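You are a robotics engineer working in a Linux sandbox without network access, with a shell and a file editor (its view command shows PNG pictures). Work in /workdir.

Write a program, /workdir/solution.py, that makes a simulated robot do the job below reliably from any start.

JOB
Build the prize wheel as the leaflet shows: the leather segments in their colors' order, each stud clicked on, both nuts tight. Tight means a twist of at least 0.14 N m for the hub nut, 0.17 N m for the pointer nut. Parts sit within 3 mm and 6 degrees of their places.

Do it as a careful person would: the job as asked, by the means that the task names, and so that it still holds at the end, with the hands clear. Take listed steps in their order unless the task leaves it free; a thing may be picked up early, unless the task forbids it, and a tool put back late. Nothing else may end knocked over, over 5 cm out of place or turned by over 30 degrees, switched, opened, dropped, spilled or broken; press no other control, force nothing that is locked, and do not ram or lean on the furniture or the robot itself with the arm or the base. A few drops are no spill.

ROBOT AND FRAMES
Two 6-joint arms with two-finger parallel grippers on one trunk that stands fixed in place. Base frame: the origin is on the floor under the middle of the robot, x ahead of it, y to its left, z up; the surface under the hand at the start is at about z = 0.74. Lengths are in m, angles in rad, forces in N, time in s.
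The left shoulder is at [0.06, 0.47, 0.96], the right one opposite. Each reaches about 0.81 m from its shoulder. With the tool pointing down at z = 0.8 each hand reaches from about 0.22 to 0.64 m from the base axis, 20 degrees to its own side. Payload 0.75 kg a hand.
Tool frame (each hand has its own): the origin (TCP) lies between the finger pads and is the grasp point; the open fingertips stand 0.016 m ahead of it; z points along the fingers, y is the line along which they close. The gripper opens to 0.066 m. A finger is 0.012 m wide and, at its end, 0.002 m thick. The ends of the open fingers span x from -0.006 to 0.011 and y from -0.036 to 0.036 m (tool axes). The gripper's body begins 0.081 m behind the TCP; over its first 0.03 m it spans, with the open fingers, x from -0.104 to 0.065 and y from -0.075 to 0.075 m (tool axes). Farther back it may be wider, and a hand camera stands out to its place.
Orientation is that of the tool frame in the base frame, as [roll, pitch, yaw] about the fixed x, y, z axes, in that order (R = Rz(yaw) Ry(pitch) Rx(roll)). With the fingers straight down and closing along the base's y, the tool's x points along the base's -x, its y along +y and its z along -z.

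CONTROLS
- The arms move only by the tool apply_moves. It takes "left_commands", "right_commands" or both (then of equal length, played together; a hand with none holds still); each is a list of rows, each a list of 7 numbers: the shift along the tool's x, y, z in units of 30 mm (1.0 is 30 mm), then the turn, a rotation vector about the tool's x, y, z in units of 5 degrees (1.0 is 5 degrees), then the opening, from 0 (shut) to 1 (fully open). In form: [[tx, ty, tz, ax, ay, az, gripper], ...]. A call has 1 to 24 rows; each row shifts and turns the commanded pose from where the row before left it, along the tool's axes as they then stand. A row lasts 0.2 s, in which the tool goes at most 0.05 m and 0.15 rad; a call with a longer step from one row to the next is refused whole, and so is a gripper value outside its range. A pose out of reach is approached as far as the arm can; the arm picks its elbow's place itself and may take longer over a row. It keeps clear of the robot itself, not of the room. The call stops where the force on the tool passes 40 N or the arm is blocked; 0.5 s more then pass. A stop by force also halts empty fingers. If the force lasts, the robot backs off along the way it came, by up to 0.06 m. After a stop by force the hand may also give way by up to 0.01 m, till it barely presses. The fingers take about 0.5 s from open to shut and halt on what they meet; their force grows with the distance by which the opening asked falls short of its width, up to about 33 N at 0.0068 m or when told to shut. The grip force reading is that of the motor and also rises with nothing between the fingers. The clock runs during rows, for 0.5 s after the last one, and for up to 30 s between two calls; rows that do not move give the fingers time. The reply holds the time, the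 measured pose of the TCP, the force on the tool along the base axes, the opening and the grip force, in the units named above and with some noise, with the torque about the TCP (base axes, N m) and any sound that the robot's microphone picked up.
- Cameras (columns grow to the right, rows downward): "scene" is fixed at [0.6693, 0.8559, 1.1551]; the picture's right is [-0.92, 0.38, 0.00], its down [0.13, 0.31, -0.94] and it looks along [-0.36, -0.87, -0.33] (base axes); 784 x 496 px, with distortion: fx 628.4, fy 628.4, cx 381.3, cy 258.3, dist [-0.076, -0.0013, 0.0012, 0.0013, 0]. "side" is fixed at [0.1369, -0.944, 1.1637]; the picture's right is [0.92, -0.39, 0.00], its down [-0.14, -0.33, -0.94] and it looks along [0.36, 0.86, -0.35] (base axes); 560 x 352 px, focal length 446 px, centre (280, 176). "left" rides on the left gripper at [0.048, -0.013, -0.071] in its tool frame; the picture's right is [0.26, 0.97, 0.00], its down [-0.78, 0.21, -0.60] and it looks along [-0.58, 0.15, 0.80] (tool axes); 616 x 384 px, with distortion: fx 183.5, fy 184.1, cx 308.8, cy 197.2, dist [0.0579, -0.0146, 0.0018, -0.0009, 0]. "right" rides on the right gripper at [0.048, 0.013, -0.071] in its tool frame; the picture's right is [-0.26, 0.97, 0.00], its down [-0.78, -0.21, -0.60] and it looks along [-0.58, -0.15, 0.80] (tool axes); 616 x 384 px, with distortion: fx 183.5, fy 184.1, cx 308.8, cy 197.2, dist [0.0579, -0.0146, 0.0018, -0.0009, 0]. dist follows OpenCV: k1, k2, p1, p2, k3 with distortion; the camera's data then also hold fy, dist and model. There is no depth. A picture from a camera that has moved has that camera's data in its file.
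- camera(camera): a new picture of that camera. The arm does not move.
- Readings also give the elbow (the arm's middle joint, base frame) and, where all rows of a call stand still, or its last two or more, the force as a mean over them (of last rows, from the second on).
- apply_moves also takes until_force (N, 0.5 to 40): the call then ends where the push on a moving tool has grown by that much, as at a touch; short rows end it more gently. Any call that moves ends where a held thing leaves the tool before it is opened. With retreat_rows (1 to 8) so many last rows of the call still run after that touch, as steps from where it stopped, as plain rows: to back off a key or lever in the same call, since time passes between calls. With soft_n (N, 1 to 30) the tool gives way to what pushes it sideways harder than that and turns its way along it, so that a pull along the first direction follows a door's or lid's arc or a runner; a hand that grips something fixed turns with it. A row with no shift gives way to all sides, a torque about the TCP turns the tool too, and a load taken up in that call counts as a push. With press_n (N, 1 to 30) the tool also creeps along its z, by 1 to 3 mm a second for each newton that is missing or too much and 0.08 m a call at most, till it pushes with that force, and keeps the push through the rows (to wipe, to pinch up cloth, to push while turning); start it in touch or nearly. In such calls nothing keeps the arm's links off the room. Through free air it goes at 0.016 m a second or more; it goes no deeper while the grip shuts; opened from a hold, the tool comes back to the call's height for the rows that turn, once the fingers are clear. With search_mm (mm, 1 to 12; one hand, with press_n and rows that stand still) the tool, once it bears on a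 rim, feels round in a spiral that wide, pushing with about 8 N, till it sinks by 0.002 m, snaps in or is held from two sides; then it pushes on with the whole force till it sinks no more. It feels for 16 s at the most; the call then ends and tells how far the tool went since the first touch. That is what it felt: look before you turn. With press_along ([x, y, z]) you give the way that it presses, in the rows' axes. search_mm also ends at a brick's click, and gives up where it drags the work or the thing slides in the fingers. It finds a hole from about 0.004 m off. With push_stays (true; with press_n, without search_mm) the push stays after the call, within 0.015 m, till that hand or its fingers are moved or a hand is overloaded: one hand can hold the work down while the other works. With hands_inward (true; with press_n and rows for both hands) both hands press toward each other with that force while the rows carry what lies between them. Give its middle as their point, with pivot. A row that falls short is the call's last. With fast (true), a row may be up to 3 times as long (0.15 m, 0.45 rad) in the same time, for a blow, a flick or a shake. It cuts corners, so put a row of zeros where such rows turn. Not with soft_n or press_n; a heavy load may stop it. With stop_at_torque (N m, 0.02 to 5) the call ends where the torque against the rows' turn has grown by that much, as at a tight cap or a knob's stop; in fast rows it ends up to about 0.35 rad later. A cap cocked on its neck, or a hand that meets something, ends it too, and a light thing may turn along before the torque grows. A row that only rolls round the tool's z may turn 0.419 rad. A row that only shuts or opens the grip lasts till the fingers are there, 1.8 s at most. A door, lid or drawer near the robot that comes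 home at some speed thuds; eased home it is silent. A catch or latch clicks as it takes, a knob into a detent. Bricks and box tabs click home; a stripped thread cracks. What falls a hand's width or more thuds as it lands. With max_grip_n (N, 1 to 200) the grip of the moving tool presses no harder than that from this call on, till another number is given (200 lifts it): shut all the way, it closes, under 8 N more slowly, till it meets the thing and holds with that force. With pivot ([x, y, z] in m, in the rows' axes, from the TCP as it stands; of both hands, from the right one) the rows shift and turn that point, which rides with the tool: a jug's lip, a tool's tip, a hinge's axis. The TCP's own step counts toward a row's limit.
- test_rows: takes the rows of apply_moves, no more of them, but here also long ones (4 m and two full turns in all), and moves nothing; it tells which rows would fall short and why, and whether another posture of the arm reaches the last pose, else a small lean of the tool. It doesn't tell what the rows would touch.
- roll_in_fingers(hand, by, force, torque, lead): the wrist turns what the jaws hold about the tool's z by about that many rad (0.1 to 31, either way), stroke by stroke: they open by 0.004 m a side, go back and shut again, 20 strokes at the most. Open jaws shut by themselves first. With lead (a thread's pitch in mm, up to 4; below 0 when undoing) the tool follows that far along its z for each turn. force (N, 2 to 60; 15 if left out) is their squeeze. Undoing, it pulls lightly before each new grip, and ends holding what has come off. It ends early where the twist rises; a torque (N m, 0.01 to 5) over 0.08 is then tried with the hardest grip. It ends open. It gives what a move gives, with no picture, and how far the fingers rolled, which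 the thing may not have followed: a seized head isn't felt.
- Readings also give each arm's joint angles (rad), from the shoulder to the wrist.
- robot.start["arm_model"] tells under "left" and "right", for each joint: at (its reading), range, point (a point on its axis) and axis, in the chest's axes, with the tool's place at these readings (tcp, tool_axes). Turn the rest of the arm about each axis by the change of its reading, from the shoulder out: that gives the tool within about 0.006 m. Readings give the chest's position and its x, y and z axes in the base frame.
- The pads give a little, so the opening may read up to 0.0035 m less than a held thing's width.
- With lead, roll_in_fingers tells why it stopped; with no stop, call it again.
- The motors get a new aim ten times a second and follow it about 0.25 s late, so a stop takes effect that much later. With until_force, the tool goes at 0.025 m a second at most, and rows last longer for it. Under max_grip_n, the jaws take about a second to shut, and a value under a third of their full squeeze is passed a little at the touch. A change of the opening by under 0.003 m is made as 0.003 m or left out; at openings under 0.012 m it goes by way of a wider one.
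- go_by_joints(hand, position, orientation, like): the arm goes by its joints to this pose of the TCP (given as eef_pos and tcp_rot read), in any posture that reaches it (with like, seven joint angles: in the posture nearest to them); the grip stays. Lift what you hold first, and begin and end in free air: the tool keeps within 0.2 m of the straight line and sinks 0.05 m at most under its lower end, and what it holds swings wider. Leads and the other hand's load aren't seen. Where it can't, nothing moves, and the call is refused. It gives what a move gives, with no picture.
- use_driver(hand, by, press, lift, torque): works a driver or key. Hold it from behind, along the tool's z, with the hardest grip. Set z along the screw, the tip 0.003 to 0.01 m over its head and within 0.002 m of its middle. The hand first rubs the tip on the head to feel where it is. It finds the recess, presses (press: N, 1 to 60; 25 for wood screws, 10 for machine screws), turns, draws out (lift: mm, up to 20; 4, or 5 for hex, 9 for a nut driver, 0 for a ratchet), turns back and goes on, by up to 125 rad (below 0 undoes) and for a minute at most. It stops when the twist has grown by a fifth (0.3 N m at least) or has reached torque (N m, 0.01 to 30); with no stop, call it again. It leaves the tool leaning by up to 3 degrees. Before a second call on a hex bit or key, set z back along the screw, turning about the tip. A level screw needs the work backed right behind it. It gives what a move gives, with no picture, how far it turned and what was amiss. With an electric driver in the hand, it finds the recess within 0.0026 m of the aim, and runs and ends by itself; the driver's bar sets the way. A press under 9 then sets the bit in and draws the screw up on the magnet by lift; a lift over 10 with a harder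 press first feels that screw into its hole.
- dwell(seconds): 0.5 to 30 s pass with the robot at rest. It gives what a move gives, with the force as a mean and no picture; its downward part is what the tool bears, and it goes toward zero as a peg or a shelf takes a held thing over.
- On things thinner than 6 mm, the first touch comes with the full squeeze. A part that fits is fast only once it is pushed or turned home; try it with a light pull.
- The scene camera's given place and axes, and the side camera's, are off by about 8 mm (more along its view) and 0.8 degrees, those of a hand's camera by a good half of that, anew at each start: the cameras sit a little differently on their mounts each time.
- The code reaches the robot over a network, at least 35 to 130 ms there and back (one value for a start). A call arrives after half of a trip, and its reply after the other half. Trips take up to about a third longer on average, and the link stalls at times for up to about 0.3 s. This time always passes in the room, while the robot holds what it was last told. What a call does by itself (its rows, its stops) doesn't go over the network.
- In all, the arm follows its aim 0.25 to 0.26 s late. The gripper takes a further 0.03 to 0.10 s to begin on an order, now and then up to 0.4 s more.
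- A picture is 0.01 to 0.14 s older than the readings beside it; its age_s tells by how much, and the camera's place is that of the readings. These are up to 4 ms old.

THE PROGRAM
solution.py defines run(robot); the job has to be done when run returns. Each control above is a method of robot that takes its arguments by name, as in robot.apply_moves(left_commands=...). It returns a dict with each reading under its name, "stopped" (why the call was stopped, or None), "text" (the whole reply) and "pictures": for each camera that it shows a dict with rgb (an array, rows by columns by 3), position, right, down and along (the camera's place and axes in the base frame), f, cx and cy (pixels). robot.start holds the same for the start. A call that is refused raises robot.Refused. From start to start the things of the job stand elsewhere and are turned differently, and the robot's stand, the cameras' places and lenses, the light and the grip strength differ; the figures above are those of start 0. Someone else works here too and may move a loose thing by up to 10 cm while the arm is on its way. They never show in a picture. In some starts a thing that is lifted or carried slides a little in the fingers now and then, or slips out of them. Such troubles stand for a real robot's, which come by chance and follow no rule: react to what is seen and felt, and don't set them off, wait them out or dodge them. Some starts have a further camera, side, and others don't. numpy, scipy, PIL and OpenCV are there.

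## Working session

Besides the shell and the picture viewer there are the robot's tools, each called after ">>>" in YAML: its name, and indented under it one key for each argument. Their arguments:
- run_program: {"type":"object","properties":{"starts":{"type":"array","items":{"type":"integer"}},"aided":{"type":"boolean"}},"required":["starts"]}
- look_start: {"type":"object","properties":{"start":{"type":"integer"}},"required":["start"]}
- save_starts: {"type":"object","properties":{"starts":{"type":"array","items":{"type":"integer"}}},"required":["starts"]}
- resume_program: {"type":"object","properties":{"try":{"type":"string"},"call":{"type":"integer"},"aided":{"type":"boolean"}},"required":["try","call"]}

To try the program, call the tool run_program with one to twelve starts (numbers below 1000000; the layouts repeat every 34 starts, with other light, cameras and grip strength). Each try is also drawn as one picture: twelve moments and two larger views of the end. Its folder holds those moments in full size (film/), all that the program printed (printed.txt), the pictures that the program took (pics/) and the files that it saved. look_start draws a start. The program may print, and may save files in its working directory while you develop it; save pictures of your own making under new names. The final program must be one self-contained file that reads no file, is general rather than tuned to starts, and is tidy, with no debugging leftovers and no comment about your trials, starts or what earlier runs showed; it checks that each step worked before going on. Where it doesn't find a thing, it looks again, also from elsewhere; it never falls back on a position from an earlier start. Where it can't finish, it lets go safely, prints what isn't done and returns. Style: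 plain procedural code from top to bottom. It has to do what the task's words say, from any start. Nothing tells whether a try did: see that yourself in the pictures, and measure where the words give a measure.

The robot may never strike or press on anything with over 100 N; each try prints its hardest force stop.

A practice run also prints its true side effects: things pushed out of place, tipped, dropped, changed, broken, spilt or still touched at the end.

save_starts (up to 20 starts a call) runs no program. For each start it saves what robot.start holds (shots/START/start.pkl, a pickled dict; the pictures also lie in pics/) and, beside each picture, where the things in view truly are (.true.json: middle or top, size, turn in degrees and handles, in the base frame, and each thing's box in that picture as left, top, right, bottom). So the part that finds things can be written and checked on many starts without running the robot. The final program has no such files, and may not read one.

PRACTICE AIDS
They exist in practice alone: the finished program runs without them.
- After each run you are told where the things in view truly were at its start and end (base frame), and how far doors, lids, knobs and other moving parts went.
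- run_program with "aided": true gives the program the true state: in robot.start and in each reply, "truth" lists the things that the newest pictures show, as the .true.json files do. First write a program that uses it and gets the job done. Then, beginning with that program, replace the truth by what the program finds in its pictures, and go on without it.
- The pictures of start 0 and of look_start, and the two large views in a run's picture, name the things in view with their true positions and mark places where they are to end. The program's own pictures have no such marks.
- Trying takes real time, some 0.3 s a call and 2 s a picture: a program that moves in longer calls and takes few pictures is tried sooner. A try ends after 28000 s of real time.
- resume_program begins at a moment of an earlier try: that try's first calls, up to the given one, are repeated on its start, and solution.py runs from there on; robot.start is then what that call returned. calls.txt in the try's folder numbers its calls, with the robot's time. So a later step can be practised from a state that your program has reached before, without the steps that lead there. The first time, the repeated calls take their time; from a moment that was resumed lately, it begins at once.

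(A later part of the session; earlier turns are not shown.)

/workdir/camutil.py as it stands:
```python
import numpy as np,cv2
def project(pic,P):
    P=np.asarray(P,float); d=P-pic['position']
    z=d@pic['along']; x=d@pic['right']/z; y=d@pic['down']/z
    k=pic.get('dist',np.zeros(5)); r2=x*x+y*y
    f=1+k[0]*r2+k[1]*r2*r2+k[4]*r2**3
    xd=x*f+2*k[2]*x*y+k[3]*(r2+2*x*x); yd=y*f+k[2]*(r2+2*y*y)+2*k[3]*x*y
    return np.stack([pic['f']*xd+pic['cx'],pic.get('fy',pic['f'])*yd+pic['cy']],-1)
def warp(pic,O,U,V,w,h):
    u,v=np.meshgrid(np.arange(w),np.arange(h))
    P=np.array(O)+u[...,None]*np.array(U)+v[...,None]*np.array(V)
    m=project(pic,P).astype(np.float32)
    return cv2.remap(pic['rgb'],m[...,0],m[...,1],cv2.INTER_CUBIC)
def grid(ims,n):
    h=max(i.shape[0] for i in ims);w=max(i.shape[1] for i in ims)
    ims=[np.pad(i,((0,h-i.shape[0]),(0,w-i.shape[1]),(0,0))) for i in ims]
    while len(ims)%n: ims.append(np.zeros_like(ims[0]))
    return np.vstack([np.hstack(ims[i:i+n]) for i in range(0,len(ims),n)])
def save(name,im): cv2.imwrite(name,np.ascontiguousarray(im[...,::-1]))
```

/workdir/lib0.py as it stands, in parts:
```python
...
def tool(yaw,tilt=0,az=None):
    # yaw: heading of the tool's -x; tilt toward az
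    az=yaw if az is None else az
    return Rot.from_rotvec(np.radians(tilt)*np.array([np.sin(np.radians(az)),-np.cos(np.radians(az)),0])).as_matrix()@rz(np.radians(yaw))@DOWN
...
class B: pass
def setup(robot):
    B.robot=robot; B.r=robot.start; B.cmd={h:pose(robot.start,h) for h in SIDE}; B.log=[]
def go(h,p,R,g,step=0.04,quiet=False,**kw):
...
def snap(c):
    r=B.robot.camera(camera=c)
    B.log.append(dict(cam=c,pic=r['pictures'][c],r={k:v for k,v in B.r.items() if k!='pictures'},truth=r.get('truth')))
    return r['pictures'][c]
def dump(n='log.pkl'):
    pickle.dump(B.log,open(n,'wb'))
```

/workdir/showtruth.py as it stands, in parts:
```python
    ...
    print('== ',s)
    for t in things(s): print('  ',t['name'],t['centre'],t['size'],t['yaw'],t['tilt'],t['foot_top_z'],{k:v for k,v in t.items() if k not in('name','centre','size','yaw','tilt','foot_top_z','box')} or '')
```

View /workdir/v/a.png

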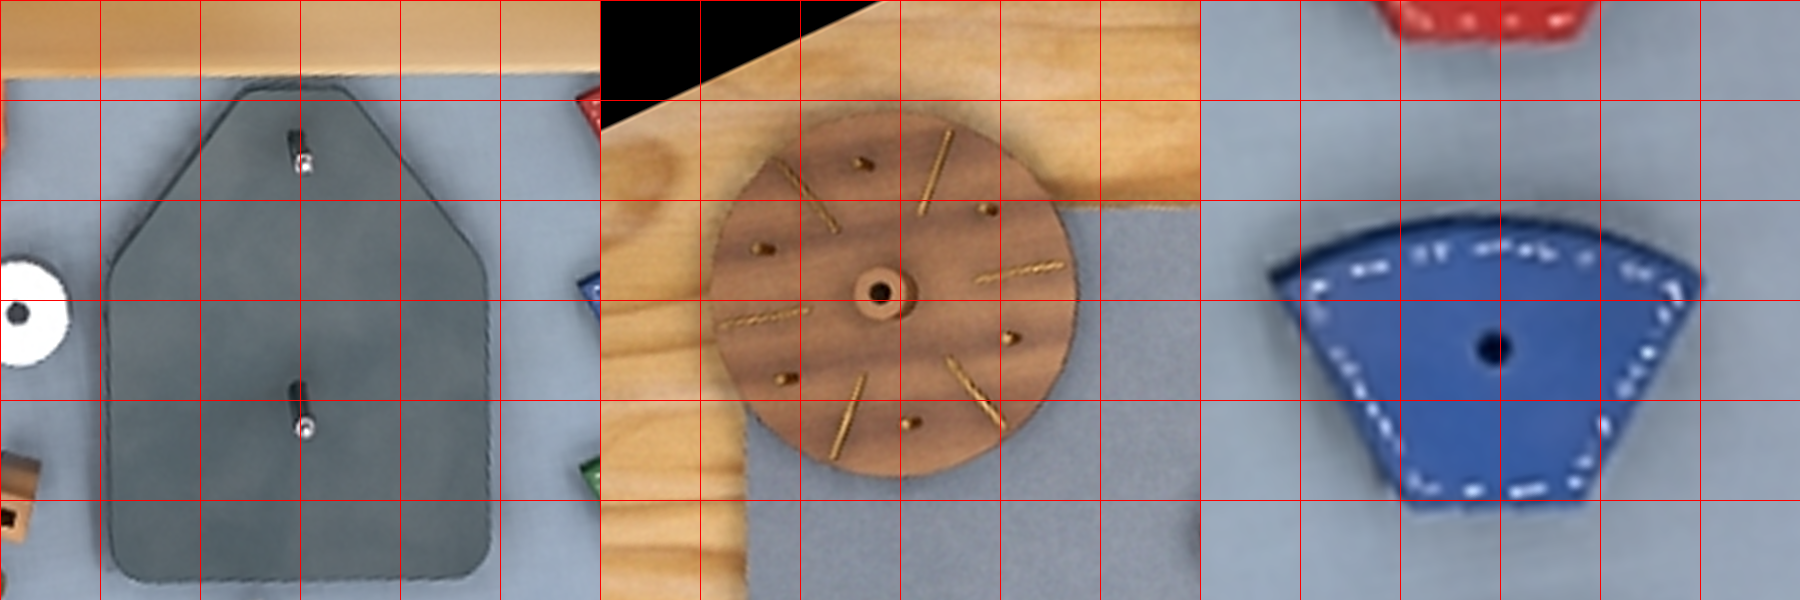

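```bash
cd /workdir; cat > geo.py <<'E'
import numpy as np,cv2,pickle
from scipy.spatial.transform import Rotation as Rot
from scipy.optimize import least_squares
from scipy.ndimage import map_coordinates
from camutil import *
np.set_printoptions(precision=4,suppress=True,linewidth=200)
G0=dict(pl_h=16,pl_sh=60,pl_nose=25,pl_rc=16,sp_r=5,sp_h=74,sp_t=82,th_r=3,pp_u=125,pp_w=4,pp_h=88,pp_t=96,
 d_h=8,d_br=13,d_hr=5.5,d_pr=3.25,d_pR=66,d_ph=30,d_r0=42,d_r1=87,d_rw=1.5,d_rh=12,
 s_in=36,s_wi=17.5,s_wo=43,s_hr=3.75,b_hr=5.5,c_hr=5.5,p_hw=4.5,a_back=10,a_wb=10,a_mid=20,a_hw=4.4)
def circ(r,n=32,c=(0,0)):
    a=np.arange(n)*2*np.pi/n
    return np.stack([c[0]+r*np.cos(a),c[1]+r*np.sin(a)],1)
def box(x0,x1,w): return np.array([[x0,-w],[x1,-w],[x1,w],[x0,w]],float)
def rot2(P,a):
    c,s=np.cos(a),np.sin(a); return P@np.array([[c,s],[-s,c]])
def rounded(P,r,n=4):
    out=[]
    for i in range(len(P)):
        a,b,c=P[i-1],P[i],P[(i+1)%len(P)]
        u=(b-a)/np.linalg.norm(b-a);v=(c-b)/np.linalg.norm(c-b)
        ang=np.arctan2(u[0]*v[1]-u[1]*v[0],u@v);t=r*np.tan(ang/2)
        nrm=np.array([-u[1],u[0]]);cen=b-u*t+nrm*r
        for k in range(n+1): out.append(cen+rot2(-nrm*r,ang*k/n))
    return np.array(out)
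def shapes(g):
    S={}
    S['plinth']=[(rounded(np.array([[-95,-95],[g['pl_sh'],-95],[150,-g['pl_nose']],[150,g['pl_nose']],[g['pl_sh'],95],[-95,95]],float),g['pl_rc']),0,g['pl_h'],0),
      (circ(g['sp_r'],16),g['pl_h'],g['sp_h'],0),(circ(g['th_r'],12),g['sp_h'],g['sp_t'],0),
      (box(g['pp_u']-g['pp_w'],g['pp_u']+g['pp_w'],g['pp_w']),g['pl_h'],g['pp_h'],0),(circ(g['th_r'],12,(g['pp_u'],0)),g['pp_h'],96,0)]
    S['disc']=[(circ(93,96),0,g['d_h'],0),(circ(g['d_br']),g['d_h'],34,0),(circ(g['d_hr'],24),34,34,1)]
    for k in range(6):
        S['disc']+=[(rot2(circ(g['d_pr'],16,(g['d_pR'],0)),k*np.pi/3),g['d_h'],g['d_ph'],0),(rot2(box(g['d_r0'],g['d_r1'],g['d_rw']),(k+.5)*np.pi/3),g['d_h'],g['d_rh'],0)]
    ro=g['s_in']+56;a=np.arcsin(g['s_wo']/ro)*np.linspace(-1,1,13)
    S['segment']=[(np.vstack([[[g['s_in'],g['s_wi']],[g['s_in'],-g['s_wi']]],ro*np.stack([np.cos(a),np.sin(a)],1)])-[g['d_pR'],0],0,14,0),(circ(g['s_hr'],16),14,14,1)]
    S['bush']=[(circ(19,48),0,16,0),(circ(g['b_hr'],24),16,16,1)]
    S['cover']=[(circ(26,48),0,18,0),(circ(g['c_hr'],24),18,18,1)]
    S['post']=[(box(-11,11,11),0,60,0),(box(-g['p_hw'],g['p_hw'],g['p_hw']),60,60,1)]
    S['arrow']=[(np.array([[-g['a_back'],-g['a_wb']],[g['a_mid'],-12],[70-g['a_back'],0],[g['a_mid'],12],[-g['a_back'],g['a_wb']]]),0,10,0),(box(-g['a_hw'],g['a_hw'],g['a_hw']),10,10,1)]
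    S['stud']=[(circ(7.5,24),0,11,0)]
    return S
def from_truth(T,g=G0):
    out=[]
    for t in T:
        n=t['name'].split()[-1];c=np.array(t['centre']);yaw=np.radians(t['yaw'])
        if t['tilt']: continue
        off=0
        if n=='plinth': yaw+=np.pi/2;off=-0.0275
        if n=='segment': off=0.002
        if n=='arrow': yaw-=np.pi/2;off=-0.025
        if n=='disc': yaw+=np.pi/2
        out.append([n,np.array([c[0]+off*np.cos(yaw),c[1]+off*np.sin(yaw),t['foot_top_z'][0],yaw])])
    return out
def verts(shape,x):
    R=Rot.from_rotvec([0,0,x[3]]).as_matrix();V=[]
    for P,z0,z1,hole in shape:
        V+= [np.c_[P,np.full(len(P),z0)],np.c_[P,np.full(len(P),z1)]]
    return np.vstack(V)*1e-3@R.T+x[:3]
def edges(shape,x,C):
    R=Rot.from_rotvec([0,0,x[3]]).as_matrix();c=(C-x[:3])@R*1e3;E=[];o=0
    for P,z0,z1,hole in shape:
        n=len(P);i=np.arange(n);j=(i+1)%n;d=P[j]-P;N=np.c_[d[:,1],-d[:,0]];N/=np.linalg.norm(N,axis=1)[:,None]
        fr=((c[:2]-P)*N).sum(1)>0
        E+=[(o+n+a,o+n+b) for a,b in zip(i,j)]
        if not hole:
            E+=[(o+a,o+b) for a,b in zip(i[fr],j[fr])]
            E+=[(o+a,o+n+a) for a in i if fr[a]!=fr[a-1]]
        o+=2*n
    return np.array(E)
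def hidden(Pts,C,objs,S):
    hid=np.zeros(len(Pts),bool)
    for n,x in objs:
        R=Rot.from_rotvec([0,0,x[3]]).as_matrix();c=(C-x[:3])@R*1e3;p=(Pts-x[:3])@R*1e3
        for P,z0,z1,hole in S[n]:
            if hole: continue
            d=np.roll(P,-1,0)-P;N=np.c_[d[:,1],-d[:,0]];N/=np.linalg.norm(N,axis=1)[:,None]
            A=np.vstack([np.c_[N,np.zeros(len(N))],[0,0,1],[0,0,-1]]);b=np.r_[(N*P).sum(1),z1,-z0]-0.25
            den=(p-c)@A.T;num=b-A@c
            with np.errstate(all='ignore'):
                t=num/den
            hid|=np.maximum(np.where(den<0,t,0).max(1),0)<np.minimum(np.where(den>0,t,1).min(1),1)
    return hid
def moved(pic,d):
    R=Rot.from_rotvec(d[3:6]).as_matrix();q=dict(pic)
    q['position']=pic['position']+d[:3]
    for k in('right','down','along'): q[k]=R@pic[k]
    return q
def samples(pic,objs,S,mask,gap=2.5):
    out=[]
    for oi,(n,x) in enumerate(objs):
        V=verts(S[n],x);E=edges(S[n],x,pic['position'])
        D=V-pic['position'];z=D@pic['along'];ok=(z>0.02)&(z>0.35*np.linalg.norm(D,axis=1))
        E=E[ok[E].all(1)]
        if not len(E): continue
        uv=project(pic,V);L=np.linalg.norm(uv[E[:,0]]-uv[E[:,1]],axis=1)
        cum=np.r_[0,np.cumsum(L)];s=np.arange(gap/2,cum[-1],gap);k=np.searchsorted(cum,s)-1
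        out.append(np.c_[np.full(len(k),oi),E[k],(s-cum[k])/L[k]])
    sm=np.vstack(out)
    P,Q=points(sm,objs,S);uv=project(pic,P);h,w=mask.shape
    ok=(uv[:,0]>3)&(uv[:,0]<w-4)&(uv[:,1]>3)&(uv[:,1]<h-4)
    ok[ok]=~mask[uv[ok,1].astype(int),uv[ok,0].astype(int)]
    sm=sm[ok];return sm[~hidden(P[ok],pic['position'],objs,S)]
def points(sm,objs,S,VV=None):
    P=np.zeros((len(sm),3));Q=P.copy()
    for oi in np.unique(sm[:,0]).astype(int):
        V=VV[oi] if VV else verts(S[objs[oi][0]],objs[oi][1]);m=sm[:,0]==oi
        a=V[sm[m,1].astype(int)];b=V[sm[m,2].astype(int)]
        P[m]=a+(b-a)*sm[m,3:4];Q[m]=(b-a)/np.linalg.norm(b-a,axis=1)[:,None]
    return P,Q
def normals(pic,P,Q):
    uv=project(pic,P);t=project(pic,P+Q*1e-4)-uv;t/=np.linalg.norm(t,axis=1)[:,None]
    return uv,np.c_[t[:,1],-t[:,0]]
def match(img,uv,n,rng):
    s=np.arange(-rng-1,rng+1.01,0.5);t=np.c_[-n[:,1],n[:,0]];prof=0
    for o in(-1,0,1):
        X=(uv[:,None]+s[None,:,None]*n[:,None]+o*t[:,None]).astype(np.float32)
        prof=prof+cv2.remap(img,X[...,0],X[...,1],cv2.INTER_CUBIC,borderMode=cv2.BORDER_REPLICATE)/3
    g=np.linalg.norm(prof[:,2:]-prof[:,:-2],axis=2);s=s[1:-1]
    pk=(g[:,1:-1]>=g[:,:-2])&(g[:,1:-1]>g[:,2:])
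    sc=np.where(pk,np.minimum(g[:,1:-1],40)*np.exp(-(s[1:-1]/rng)**2*1.5),0);k=sc.argmax(1)+1;i=np.arange(len(k))
    a,b,c=g[i,k-1],g[i,k],g[i,k+1]
    return s[k]+0.25*(a-c)/np.minimum(a-2*b+c,-1e-6),np.where(sc.max(1)>0,b,0)
def draw(pic,objs,S,mask,k=2):
    im=cv2.resize(pic['rgb'],None,fx=k,fy=k,interpolation=cv2.INTER_CUBIC)
    uv=project(pic,points(samples(pic,objs,S,mask,2.),objs,S)[0])
    for u in uv: 
        a=np.round((u+0.5)*k-0.5).astype(int); im[a[1],a[0]]=(0,255,0)
    return im
def finger_mask(pics):
    g=np.array([p['rgb'].max(2) for p in pics]).astype(np.float32)
    m=(np.percentile(g,90,axis=0)<85).astype(np.uint8)
    m=cv2.morphologyEx(m,cv2.MORPH_OPEN,np.ones((3,3)))
    return cv2.dilate(m,np.ones((9,9)))>0
E
python3 - <<'E'
from geo import *
L=pickle.load(open('runs/005_start0/log.pkl','rb'))
objs=from_truth(L[0]['truth']);S=shapes(G0)
M={h:finger_mask([l['pic'] for l in L if l['cam']==h and l['r'][h+'_grip_width']>0.06]) for h in('left','right')}
save('v/a.png',grid([draw(L[i]['pic'],objs,S,M[L[i]['cam']],1)[:260] for i in (0,1,5,7,9,12,13,16,18)],3))
E
```

```text
Traceback (most recent call last):
  File "<stdin>", line 5, in <module>
  File "/workdir/geo.py", line 124, in draw
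    uv=project(pic,points(samples(pic,objs,S,mask,2.),objs,S)[0])
                          ~~~~~~~^^^^^^^^^^^^^^^^^^^^
  File "/workdir/geo.py", line 90, in samples
    V=verts(S[n],x);E=edges(S[n],x,pic['position'])
                      ~~~~~^^^^^^^^^^^^^^^^^^^^^^^^
  File "/workdir/geo.py", line 61, in edges
    n=len(P);i=np.arange(n);j=(i+1)%n;d=P[j]-P;N=np.c_[d[:,1],-d[:,0]];N/=np.linalg.norm(N,axis=1)[:,None]
                                                                       ^^^^^^^^^^^^^^^^^^^^^^^^^^^^^^^^^^^
numpy._core._exceptions._UFuncOutputCastingError: Cannot cast ufunc 'divide' output from dtype('float64') to dtype('int64') with casting rule 'same_kind'
```

View /workdir/v/a.png

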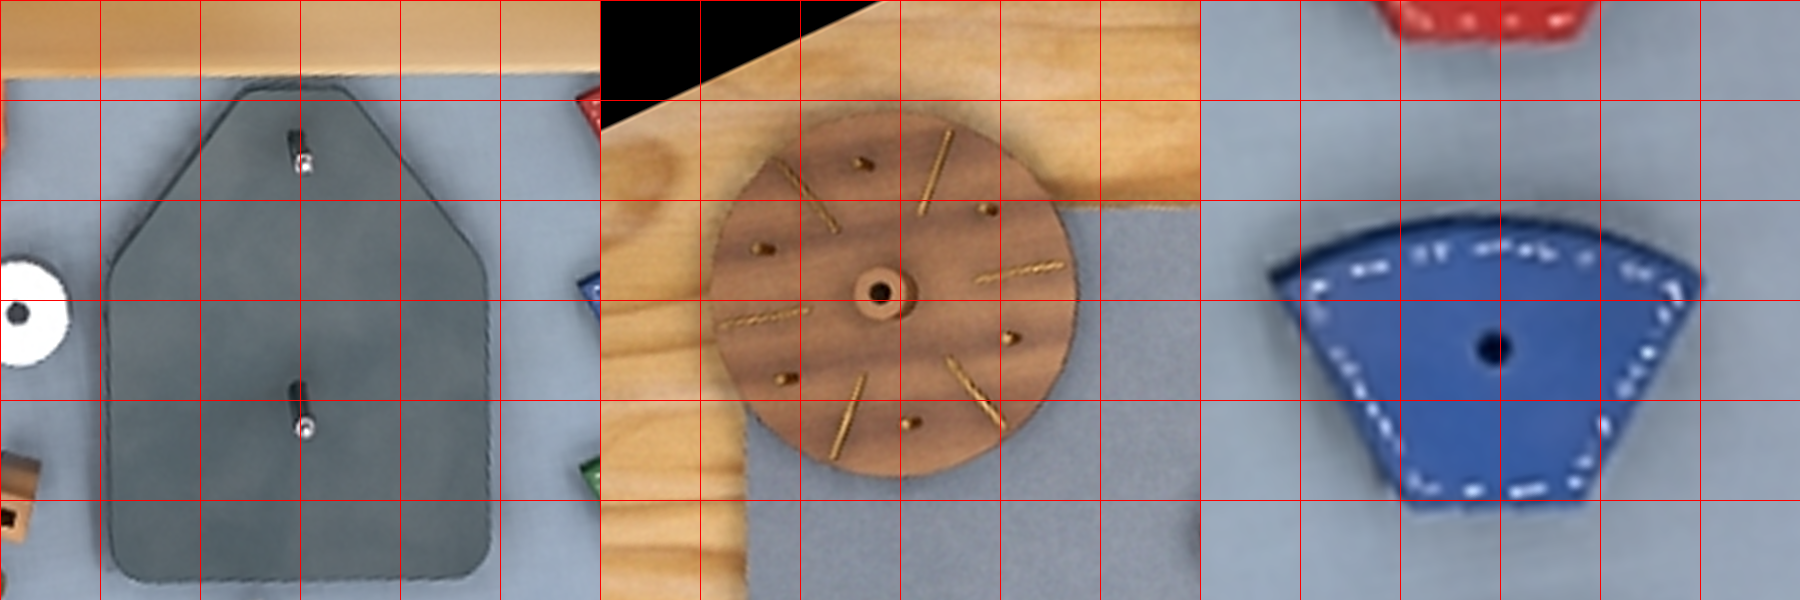

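```bash
cd /workdir; sed -i 's/^def shapes(g):/def shapes(g):\n    g={k:float(v) for k,v in g.items()}/' geo.py; python3 - <<'E'
from geo import *
L=pickle.load(open('runs/005_start0/log.pkl','rb'))
objs=from_truth(L[0]['truth']);S=shapes(G0)
M={h:finger_mask([l['pic'] for l in L if l['cam']==h and l['r'][h+'_grip_width']>0.06]) for h in('left','right')}
save('v/a.png',grid([draw(L[i]['pic'],objs,S,M[L[i]['cam']],1)[:260] for i in (0,1,5,7,9,12,13,16,18)],3))
E
```

```text
(no output)
```

View /workdir/v/a.png

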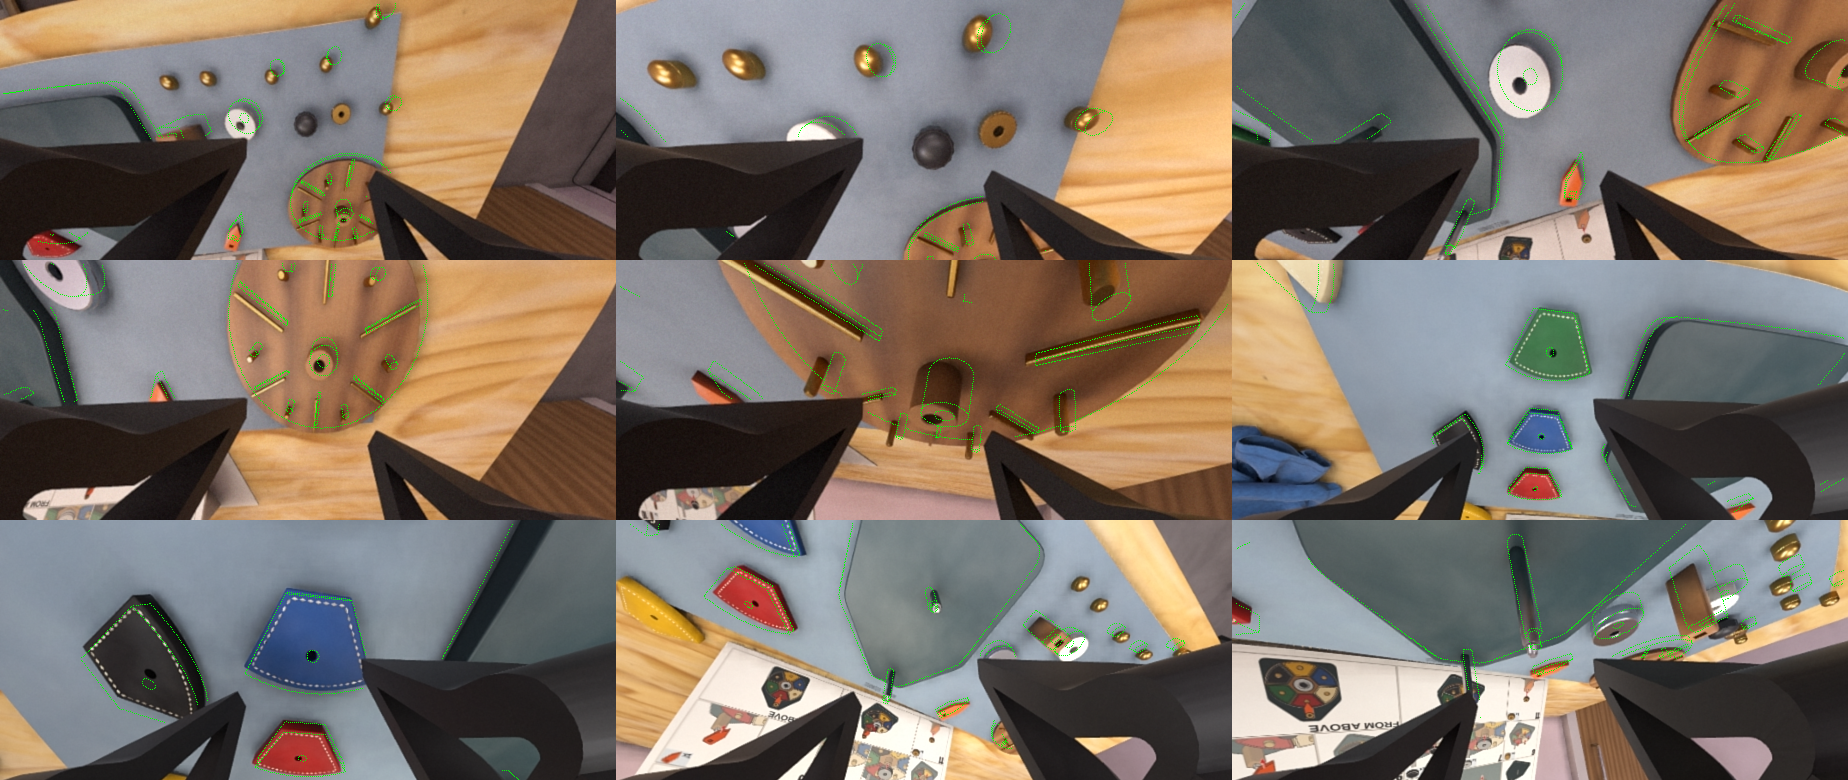

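```bash
cd /workdir; cat > ba.py <<'E'
from geo import *
def jac_cam(pic,P,n):
    uv=project(pic,P);J=[]
    for k in range(6):
        d=np.zeros(6);d[k]=1e-5
        J.append(((project(moved(pic,d),P)-uv)*n).sum(1)/1e-5)
    return np.array(J).T
def compose(d,e): return np.r_[d[:3]+e[:3],(Rot.from_rotvec(e[3:])*Rot.from_rotvec(d[3:])).as_rotvec()]
def fitcam(pic,objs,S,mask,d,ranges=(14,12,10,8,6,5,4,3,2,2)):
    img=pic['rgb'].astype(np.float32)
    for rng in ranges:
        p=moved(pic,d);sm=samples(p,objs,S,mask);P,Q=points(sm,objs,S);uv,n=normals(p,P,Q)
        r,g=match(cv2.GaussianBlur(img,(0,0),0.5+rng/10),uv,n,rng);J=jac_cam(p,P,n);e=np.zeros(6)
        for it in range(5):
            w=np.minimum(g/20,1)/(1+((r-J@e)/(rng/4))**2)
            W=np.diag([1/0.01**2]*3+[1/0.05**2]*3)*rng
            e=np.linalg.solve(J.T@(J*w[:,None])+W,J.T@(w*r)-W@d)
        d=compose(d,e)
    return d,np.mean((abs(r-J@e)<0.7)&(g>8))
def bestcam(pic,objs,S,mask,d0):
    rs=np.random.RandomState(0);best=fitcam(pic,objs,S,mask,d0)
    for k in range(4):
        c=fitcam(pic,objs,S,mask,best[0]+rs.randn(6)*np.r_[[.003]*3,[.015]*3],(8,6,4,3,2,2))
        if c[1]>best[1]: best=c
    return best
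def bundle(views,objs0,g,keys,iters=(3,2,2,2,1.5,1.5)):
    objs=[[n,x.copy()] for n,x in objs0];g=dict(g);nv,no,nk=len(views),len(objs),len(keys);N=6*nv+4*no+nk
    for rng in iters:
        S=shapes(g);Ss=[shapes({**g,k:g[k]+0.01}) for k in keys]
        V0=[verts(S[n],x) for n,x in objs];Vs=[[verts(s[n],x) for n,x in objs] for s in Ss]
        H=np.zeros((N,N));b=np.zeros(N);res=[]
        for vi,v in enumerate(views):
            p=moved(v['pic'],v['d']);sm=samples(p,objs,S,v['mask']);P,Q=points(sm,objs,S,V0);uv,n=normals(p,P,Q)
            r,gr=match(cv2.GaussianBlur(v['pic']['rgb'].astype(np.float32),(0,0),0.5),uv,n,rng)
            J=np.zeros((len(r),N));Jc=jac_cam(p,P,n);J[:,6*vi:6*vi+6]=Jc;Jp=-Jc[:,:3]
            for oi,(nm,x) in enumerate(objs):
                m=sm[:,0]==oi;o=6*nv+4*oi;J[m,o:o+3]=Jp[m];J[m,o+3]=(Jp[m]*np.cross([0,0,1],P[m]-x[:3])).sum(1)
            for ki in range(nk): J[:,6*nv+4*no+ki]=(Jp*(points(sm,objs,S,Vs[ki])[0]-P)).sum(1)/0.01
            w=np.minimum(gr/20,1)**2/(1+(r/(rng/4))**2)/0.5**2/4
            H+=J.T@(J*w[:,None]);b+=J.T@(w*r);res.append(np.median(abs(r[gr>8])))
        pr=np.r_[np.tile([1/0.02**2]*3+[1/0.1**2]*3,nv),np.tile([1/0.0004**2]*2+[1/0.0001**2,1/0.008**2],no),[1/3.**2]*nk]
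        x0=np.r_[np.concatenate([v['d'] for v in views]),np.concatenate([a[1]-c[1] for a,c in zip(objs,objs0)]),np.zeros(nk)]
        e=np.linalg.solve(H+np.diag(pr),b-pr*x0)*1.0
        for vi,v in enumerate(views): v['d']=compose(v['d'],e[6*vi:6*vi+6])
        for oi in range(no): objs[oi][1]+=e[6*nv+4*oi:][:4]
        for ki,k in enumerate(keys): g[k]+=e[6*nv+4*no+ki]
    print('res',np.round(res,2))
    return objs,g,np.sqrt(np.diag(np.linalg.inv(H+np.diag(pr))))[-nk:]
if __name__=='__main__':
    L=pickle.load(open('runs/005_start0/log.pkl','rb'))
    objs=[o for o in from_truth(L[0]['truth']) if o[0]!='stud'];S=shapes(G0)
    M={h:finger_mask([l['pic'] for l in L if l['cam']==h and l['r'][h+'_grip_width']>0.06]) for h in('left','right')}
    views=[]
    for i,l in enumerate(L):
        if i in(1,2,11,22,23,24): continue
        d,s=bestcam(l['pic'],objs,S,M[l['cam']],np.zeros(6))
        views.append(dict(pic=l['pic'],d=d,mask=M[l['cam']],i=i,cam=l['cam']))
    o2,g,sd=bundle(views,objs,G0,list(G0),(4,4,3,3,3,3,2,2,2,2,2,2,1.5,1.5,1.5))
    for v in views: print(v['i'],v['cam'],np.round(v['d'][:3]*1e3,1),np.round(np.degrees(v['d'][3:]),1))
    print({k:(round(float(g[k]),1),round(float(s),1)) for k,s in zip(g,sd)})
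    pickle.dump((views,o2,g),open('ba1.pkl','wb'))
    S=shapes(g)
    save('v/a.png',grid([draw(moved(v['pic'],v['d']),o2,S,v['mask'],2)[:460,200:1100] for v in views if v['i'] in (3,5,6,9,13,18,20,21)],2))
E
time python3 ba.py
```

```text
res [0.25 0.19 0.18 0.23 0.47 0.32 0.29 0.35 0.28 0.22 0.18 0.28 0.22 0.22 0.15 0.21 0.2  0.24 0.27]
0 left [7.  5.9 3.2] [ 0.9  3.2 -1.2]
3 left [8.9 6.9 2.8] [ 1.1  3.3 -1.2]
4 left [8.9 6.7 2.9] [ 1.1  3.4 -1.4]
5 left [8.5 7.6 1.6] [ 1.5  3.1 -1.6]
6 left [-8.3  9.  -2.7] [1.4 2.1 1.2]
7 left [9.  6.3 2.4] [ 0.1  3.6 -1.4]
8 left [8.3 6.7 2.6] [-0.1  3.5 -1.5]
9 left [ 8.   6.2 -0.9] [ 1.2  3.  -0.6]
10 left [8.  5.6 3.8] [ 0.5  3.4 -1.2]
12 right [2.5 2.1 1.8] [-1.9  0.6  1.5]
13 right [2.9 3.5 2.4] [-2.2  0.8  1.6]
14 right [2.4 3.1 2.4] [-2.1  0.8  1.6]
15 right [0.9 3.  1.3] [-2.   0.1  1.1]
16 right [1.4 3.6 2. ] [-2.1  0.1  0.8]
17 right [2.1 3.2 3.4] [-2.  -0.   1.1]
18 right [-1.3  1.5  1.3] [-2.3 -0.2  1.6]
19 right [-0.4  2.4  2.6] [-2.3  0.3  1.3]
20 right [-1.8  2.3  0.9] [-2.1  0.2  1.8]
21 right [1.4 2.5 2.2] [-2.1  0.2  1.1]
{'pl_h': (19.0, 0.1), 'pl_sh': (59.8, 0.2), 'pl_nose': (25.2, 0.2), 'pl_rc': (19.8, 0.2), 'sp_r': (4.9, 0.1), 'sp_h': (79.1, 0.3), 'sp_t': (85.7, 0.3), 'th_r': (1.9, 0.1), 'pp_u': (125.5, 0.1), 'pp_w': (3.7, 0.0), 'pp_h': (88.3, 0.2), 'pp_t': (96.0, 3.0), 'd_h': (7.3, 0.1), 'd_br': (12.7, 0.1), 'd_hr': (5.5, 0.1), 'd_pr': (2.9, 0.0), 'd_pR': (66.3, 0.0), 'd_ph': (30.0, 0.1), 'd_r0': (42.3, 0.1), 'd_r1': (89.2, 0.1), 'd_rw': (0.8, 0.0), 'd_rh': (11.7, 0.1), 's_in': (34.6, 0.1), 's_wi': (17.0, 0.1), 's_wo': (42.9, 0.1), 's_hr': (3.3, 0.1), 'b_hr': (5.2, 0.1), 'c_hr': (5.5, 0.2), 'p_hw': (4.0, 0.1), 'a_back': (10.8, 0.4), 'a_wb': (11.4, 0.2), 'a_mid': (29.8, 0.5), 'a_hw': (3.9, 0.3)}
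real	0m23.954s
user	0m32.831s
sys	0m0.172s
```

View /workdir/v/a.png

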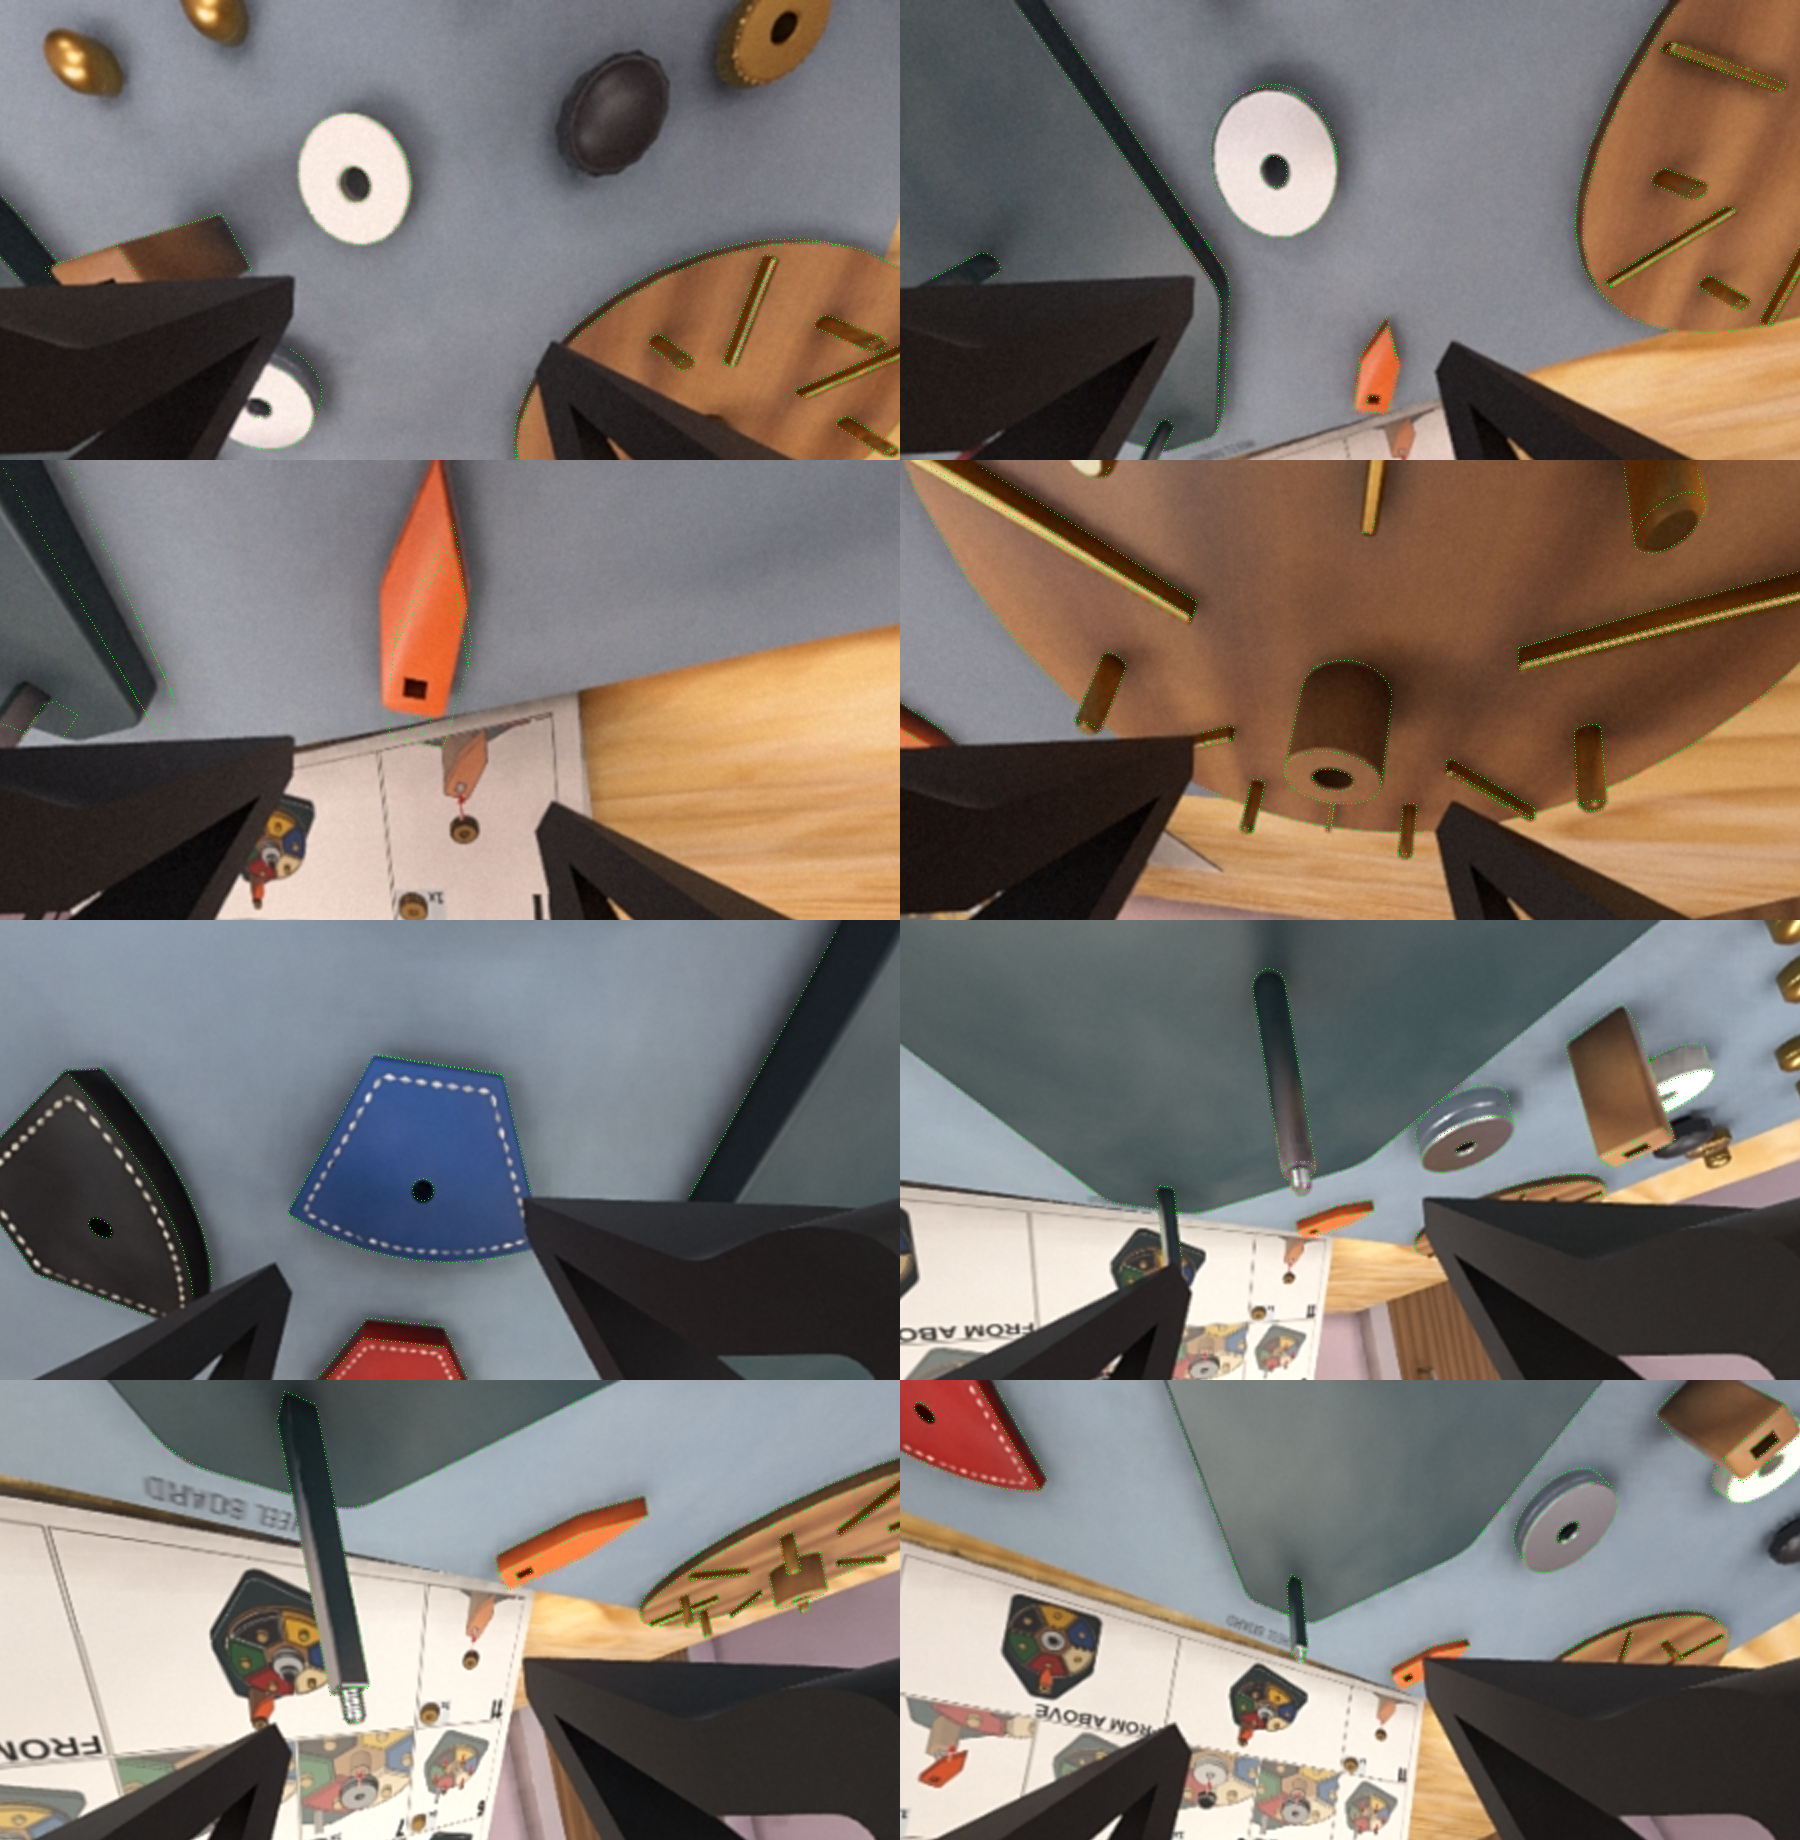

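```bash
cd /workdir; cat > exp.py <<'E'
def run(robot):
    setup(robot)
    go('left',[0.35,0.35,1.0],tool(-20),1,quiet=True)
    go('right',[0.58,-0.2,1.0],tool(25,60),1,quiet=True)
    for g in (1,0.8,0.6,0.4,0.2,0):
        r=go('right',[0.58,-0.2,1.0],tool(25,60),g); robot.dwell(seconds=0.5); B.r=robot.dwell(seconds=0.5); print(B.r['right_grip_width'],B.r['right_grasp_force'])
        snap('right')
    go('right',[0.4,-0.2,0.95],tool(45,0),1)
    go('right',[0.45,-0.06,0.88],tool(45,0),1); snap('right')
    go('right',[0.45,-0.06,0.80],tool(45,0),1); snap('right')
    r=go('right',[0.45,-0.06,0.80],tool(45,0),0); print(r['text']); snap('right')
    for k in range(1,7):
        r=go('right',[0.45-0.004*k,-0.06-0.015*k,0.80],tool(45,0),0,step=0.008)
    for k in range(1,4):
        r=go('right',[0.426,-0.15,0.80],tool(45-15*k,0),0,step=0.008); print(r['right_wrist_torque'])
    snap('scene')
    for k in range(1,4):
        r=go('right',[0.426,-0.15,0.80+0.008*k],tool(0,0),0,step=0.008)
    r=robot.dwell(seconds=1); print(r['text']); snap('scene'); print(B.log[-1]['truth'][0])
    r=go('right',[0.426,-0.15,0.80],tool(0,0),0,step=0.008)
    r=go('right',[0.426,-0.15,0.80],tool(0,0),1,step=0.008)
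    r=go('right',[0.426,-0.15,0.95],tool(0,0),1)
    dump()
E
cat lib0.py exp.py > solution.py
python3 - <<'E'
import pickle,numpy as np
from scipy.spatial.transform import Rotation as Rot
np.set_printoptions(precision=4,suppress=True,linewidth=200)
for s in range(0,34,6):
    d=pickle.load(open(f'shots/{s}/start.pkl','rb'))
    for h in('left','right'):
        p=d['pictures'][h];R=Rot.from_euler('xyz',d[h+'_tcp_rot']).as_matrix()
        print(s,h,R.T@(p['position']-d[h+'_eef_pos']),R.T@p['right'],R.T@p['along'],p['f'],p['fy'],p['cx'],p['cy'],p['dist'])
E
```

```text
0 left [ 0.0479 -0.013  -0.0704] [0.2568 0.9665 0.    ] [-0.5758  0.153   0.8032] 183.5 184.1 308.8 197.2 [ 0.0579 -0.0146  0.0018 -0.0009  0.    ]
0 right [ 0.048   0.0123 -0.0714] [-0.2555  0.9669 -0.0011] [-0.5751 -0.1511  0.804 ] 183.5 184.1 308.8 197.2 [ 0.0579 -0.0146  0.0018 -0.0009  0.    ]
6 left [ 0.0477 -0.0125 -0.0707] [0.2562 0.9666 0.0004] [-0.5756  0.1522  0.8034] 183.5 184.1 308.8 197.2 [ 0.0579 -0.0146  0.0018 -0.0009  0.    ]
6 right [ 0.0478  0.0127 -0.0712] [-0.2558  0.9667  0.0004] [-0.576  -0.1527  0.8031] 183.5 184.1 308.8 197.2 [ 0.0579 -0.0146  0.0018 -0.0009  0.    ]
12 left [ 0.0463 -0.0124 -0.0688] [ 0.2569  0.9665 -0.0022] [-0.5752  0.1548  0.8032] 183.5 184.1 308.8 197.2 [ 0.0579 -0.0146  0.0018 -0.0009  0.    ]
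12 right [ 0.0477  0.0126 -0.0715] [-0.2554  0.9669 -0.0008] [-0.5764 -0.1517  0.8029] 183.5 184.1 308.8 197.2 [ 0.0579 -0.0146  0.0018 -0.0009  0.    ]
18 left [ 0.0475 -0.0133 -0.0706] [ 0.2565  0.9666 -0.0015] [-0.576   0.1541  0.8028] 183.5 184.1 308.8 197.2 [ 0.0579 -0.0146  0.0018 -0.0009  0.    ]
18 right [ 0.0482  0.0125 -0.0717] [-0.2563  0.9666 -0.0021] [-0.5765 -0.1511  0.803 ] 183.5 184.1 308.8 197.2 [ 0.0579 -0.0146  0.0018 -0.0009  0.    ]
24 left [ 0.0478 -0.0132 -0.0705] [ 0.2573  0.9663 -0.0025] [-0.5765  0.1555  0.8023] 183.5 184.1 308.8 197.2 [ 0.0579 -0.0146  0.0018 -0.0009  0.    ]
24 right [ 0.0479  0.0125 -0.0713] [-0.2547  0.967  -0.0004] [-0.5773 -0.1518  0.8024] 183.5 184.1 308.8 197.2 [ 0.0579 -0.0146  0.0018 -0.0009  0.    ]
30 left [ 0.0482 -0.0129 -0.0702] [0.2574 0.9663 0.0004] [-0.5764  0.1531  0.8026] 183.5 184.1 308.8 197.2 [ 0.0579 -0.0146  0.0018 -0.0009  0.    ]
30 right [ 0.0482  0.0128 -0.0716] [-0.2543  0.9671 -0.0011] [-0.5781 -0.1511  0.8019] 183.5 184.1 308.8 197.2 [ 0.0579 -0.0146  0.0018 -0.0009  0.    ]
```

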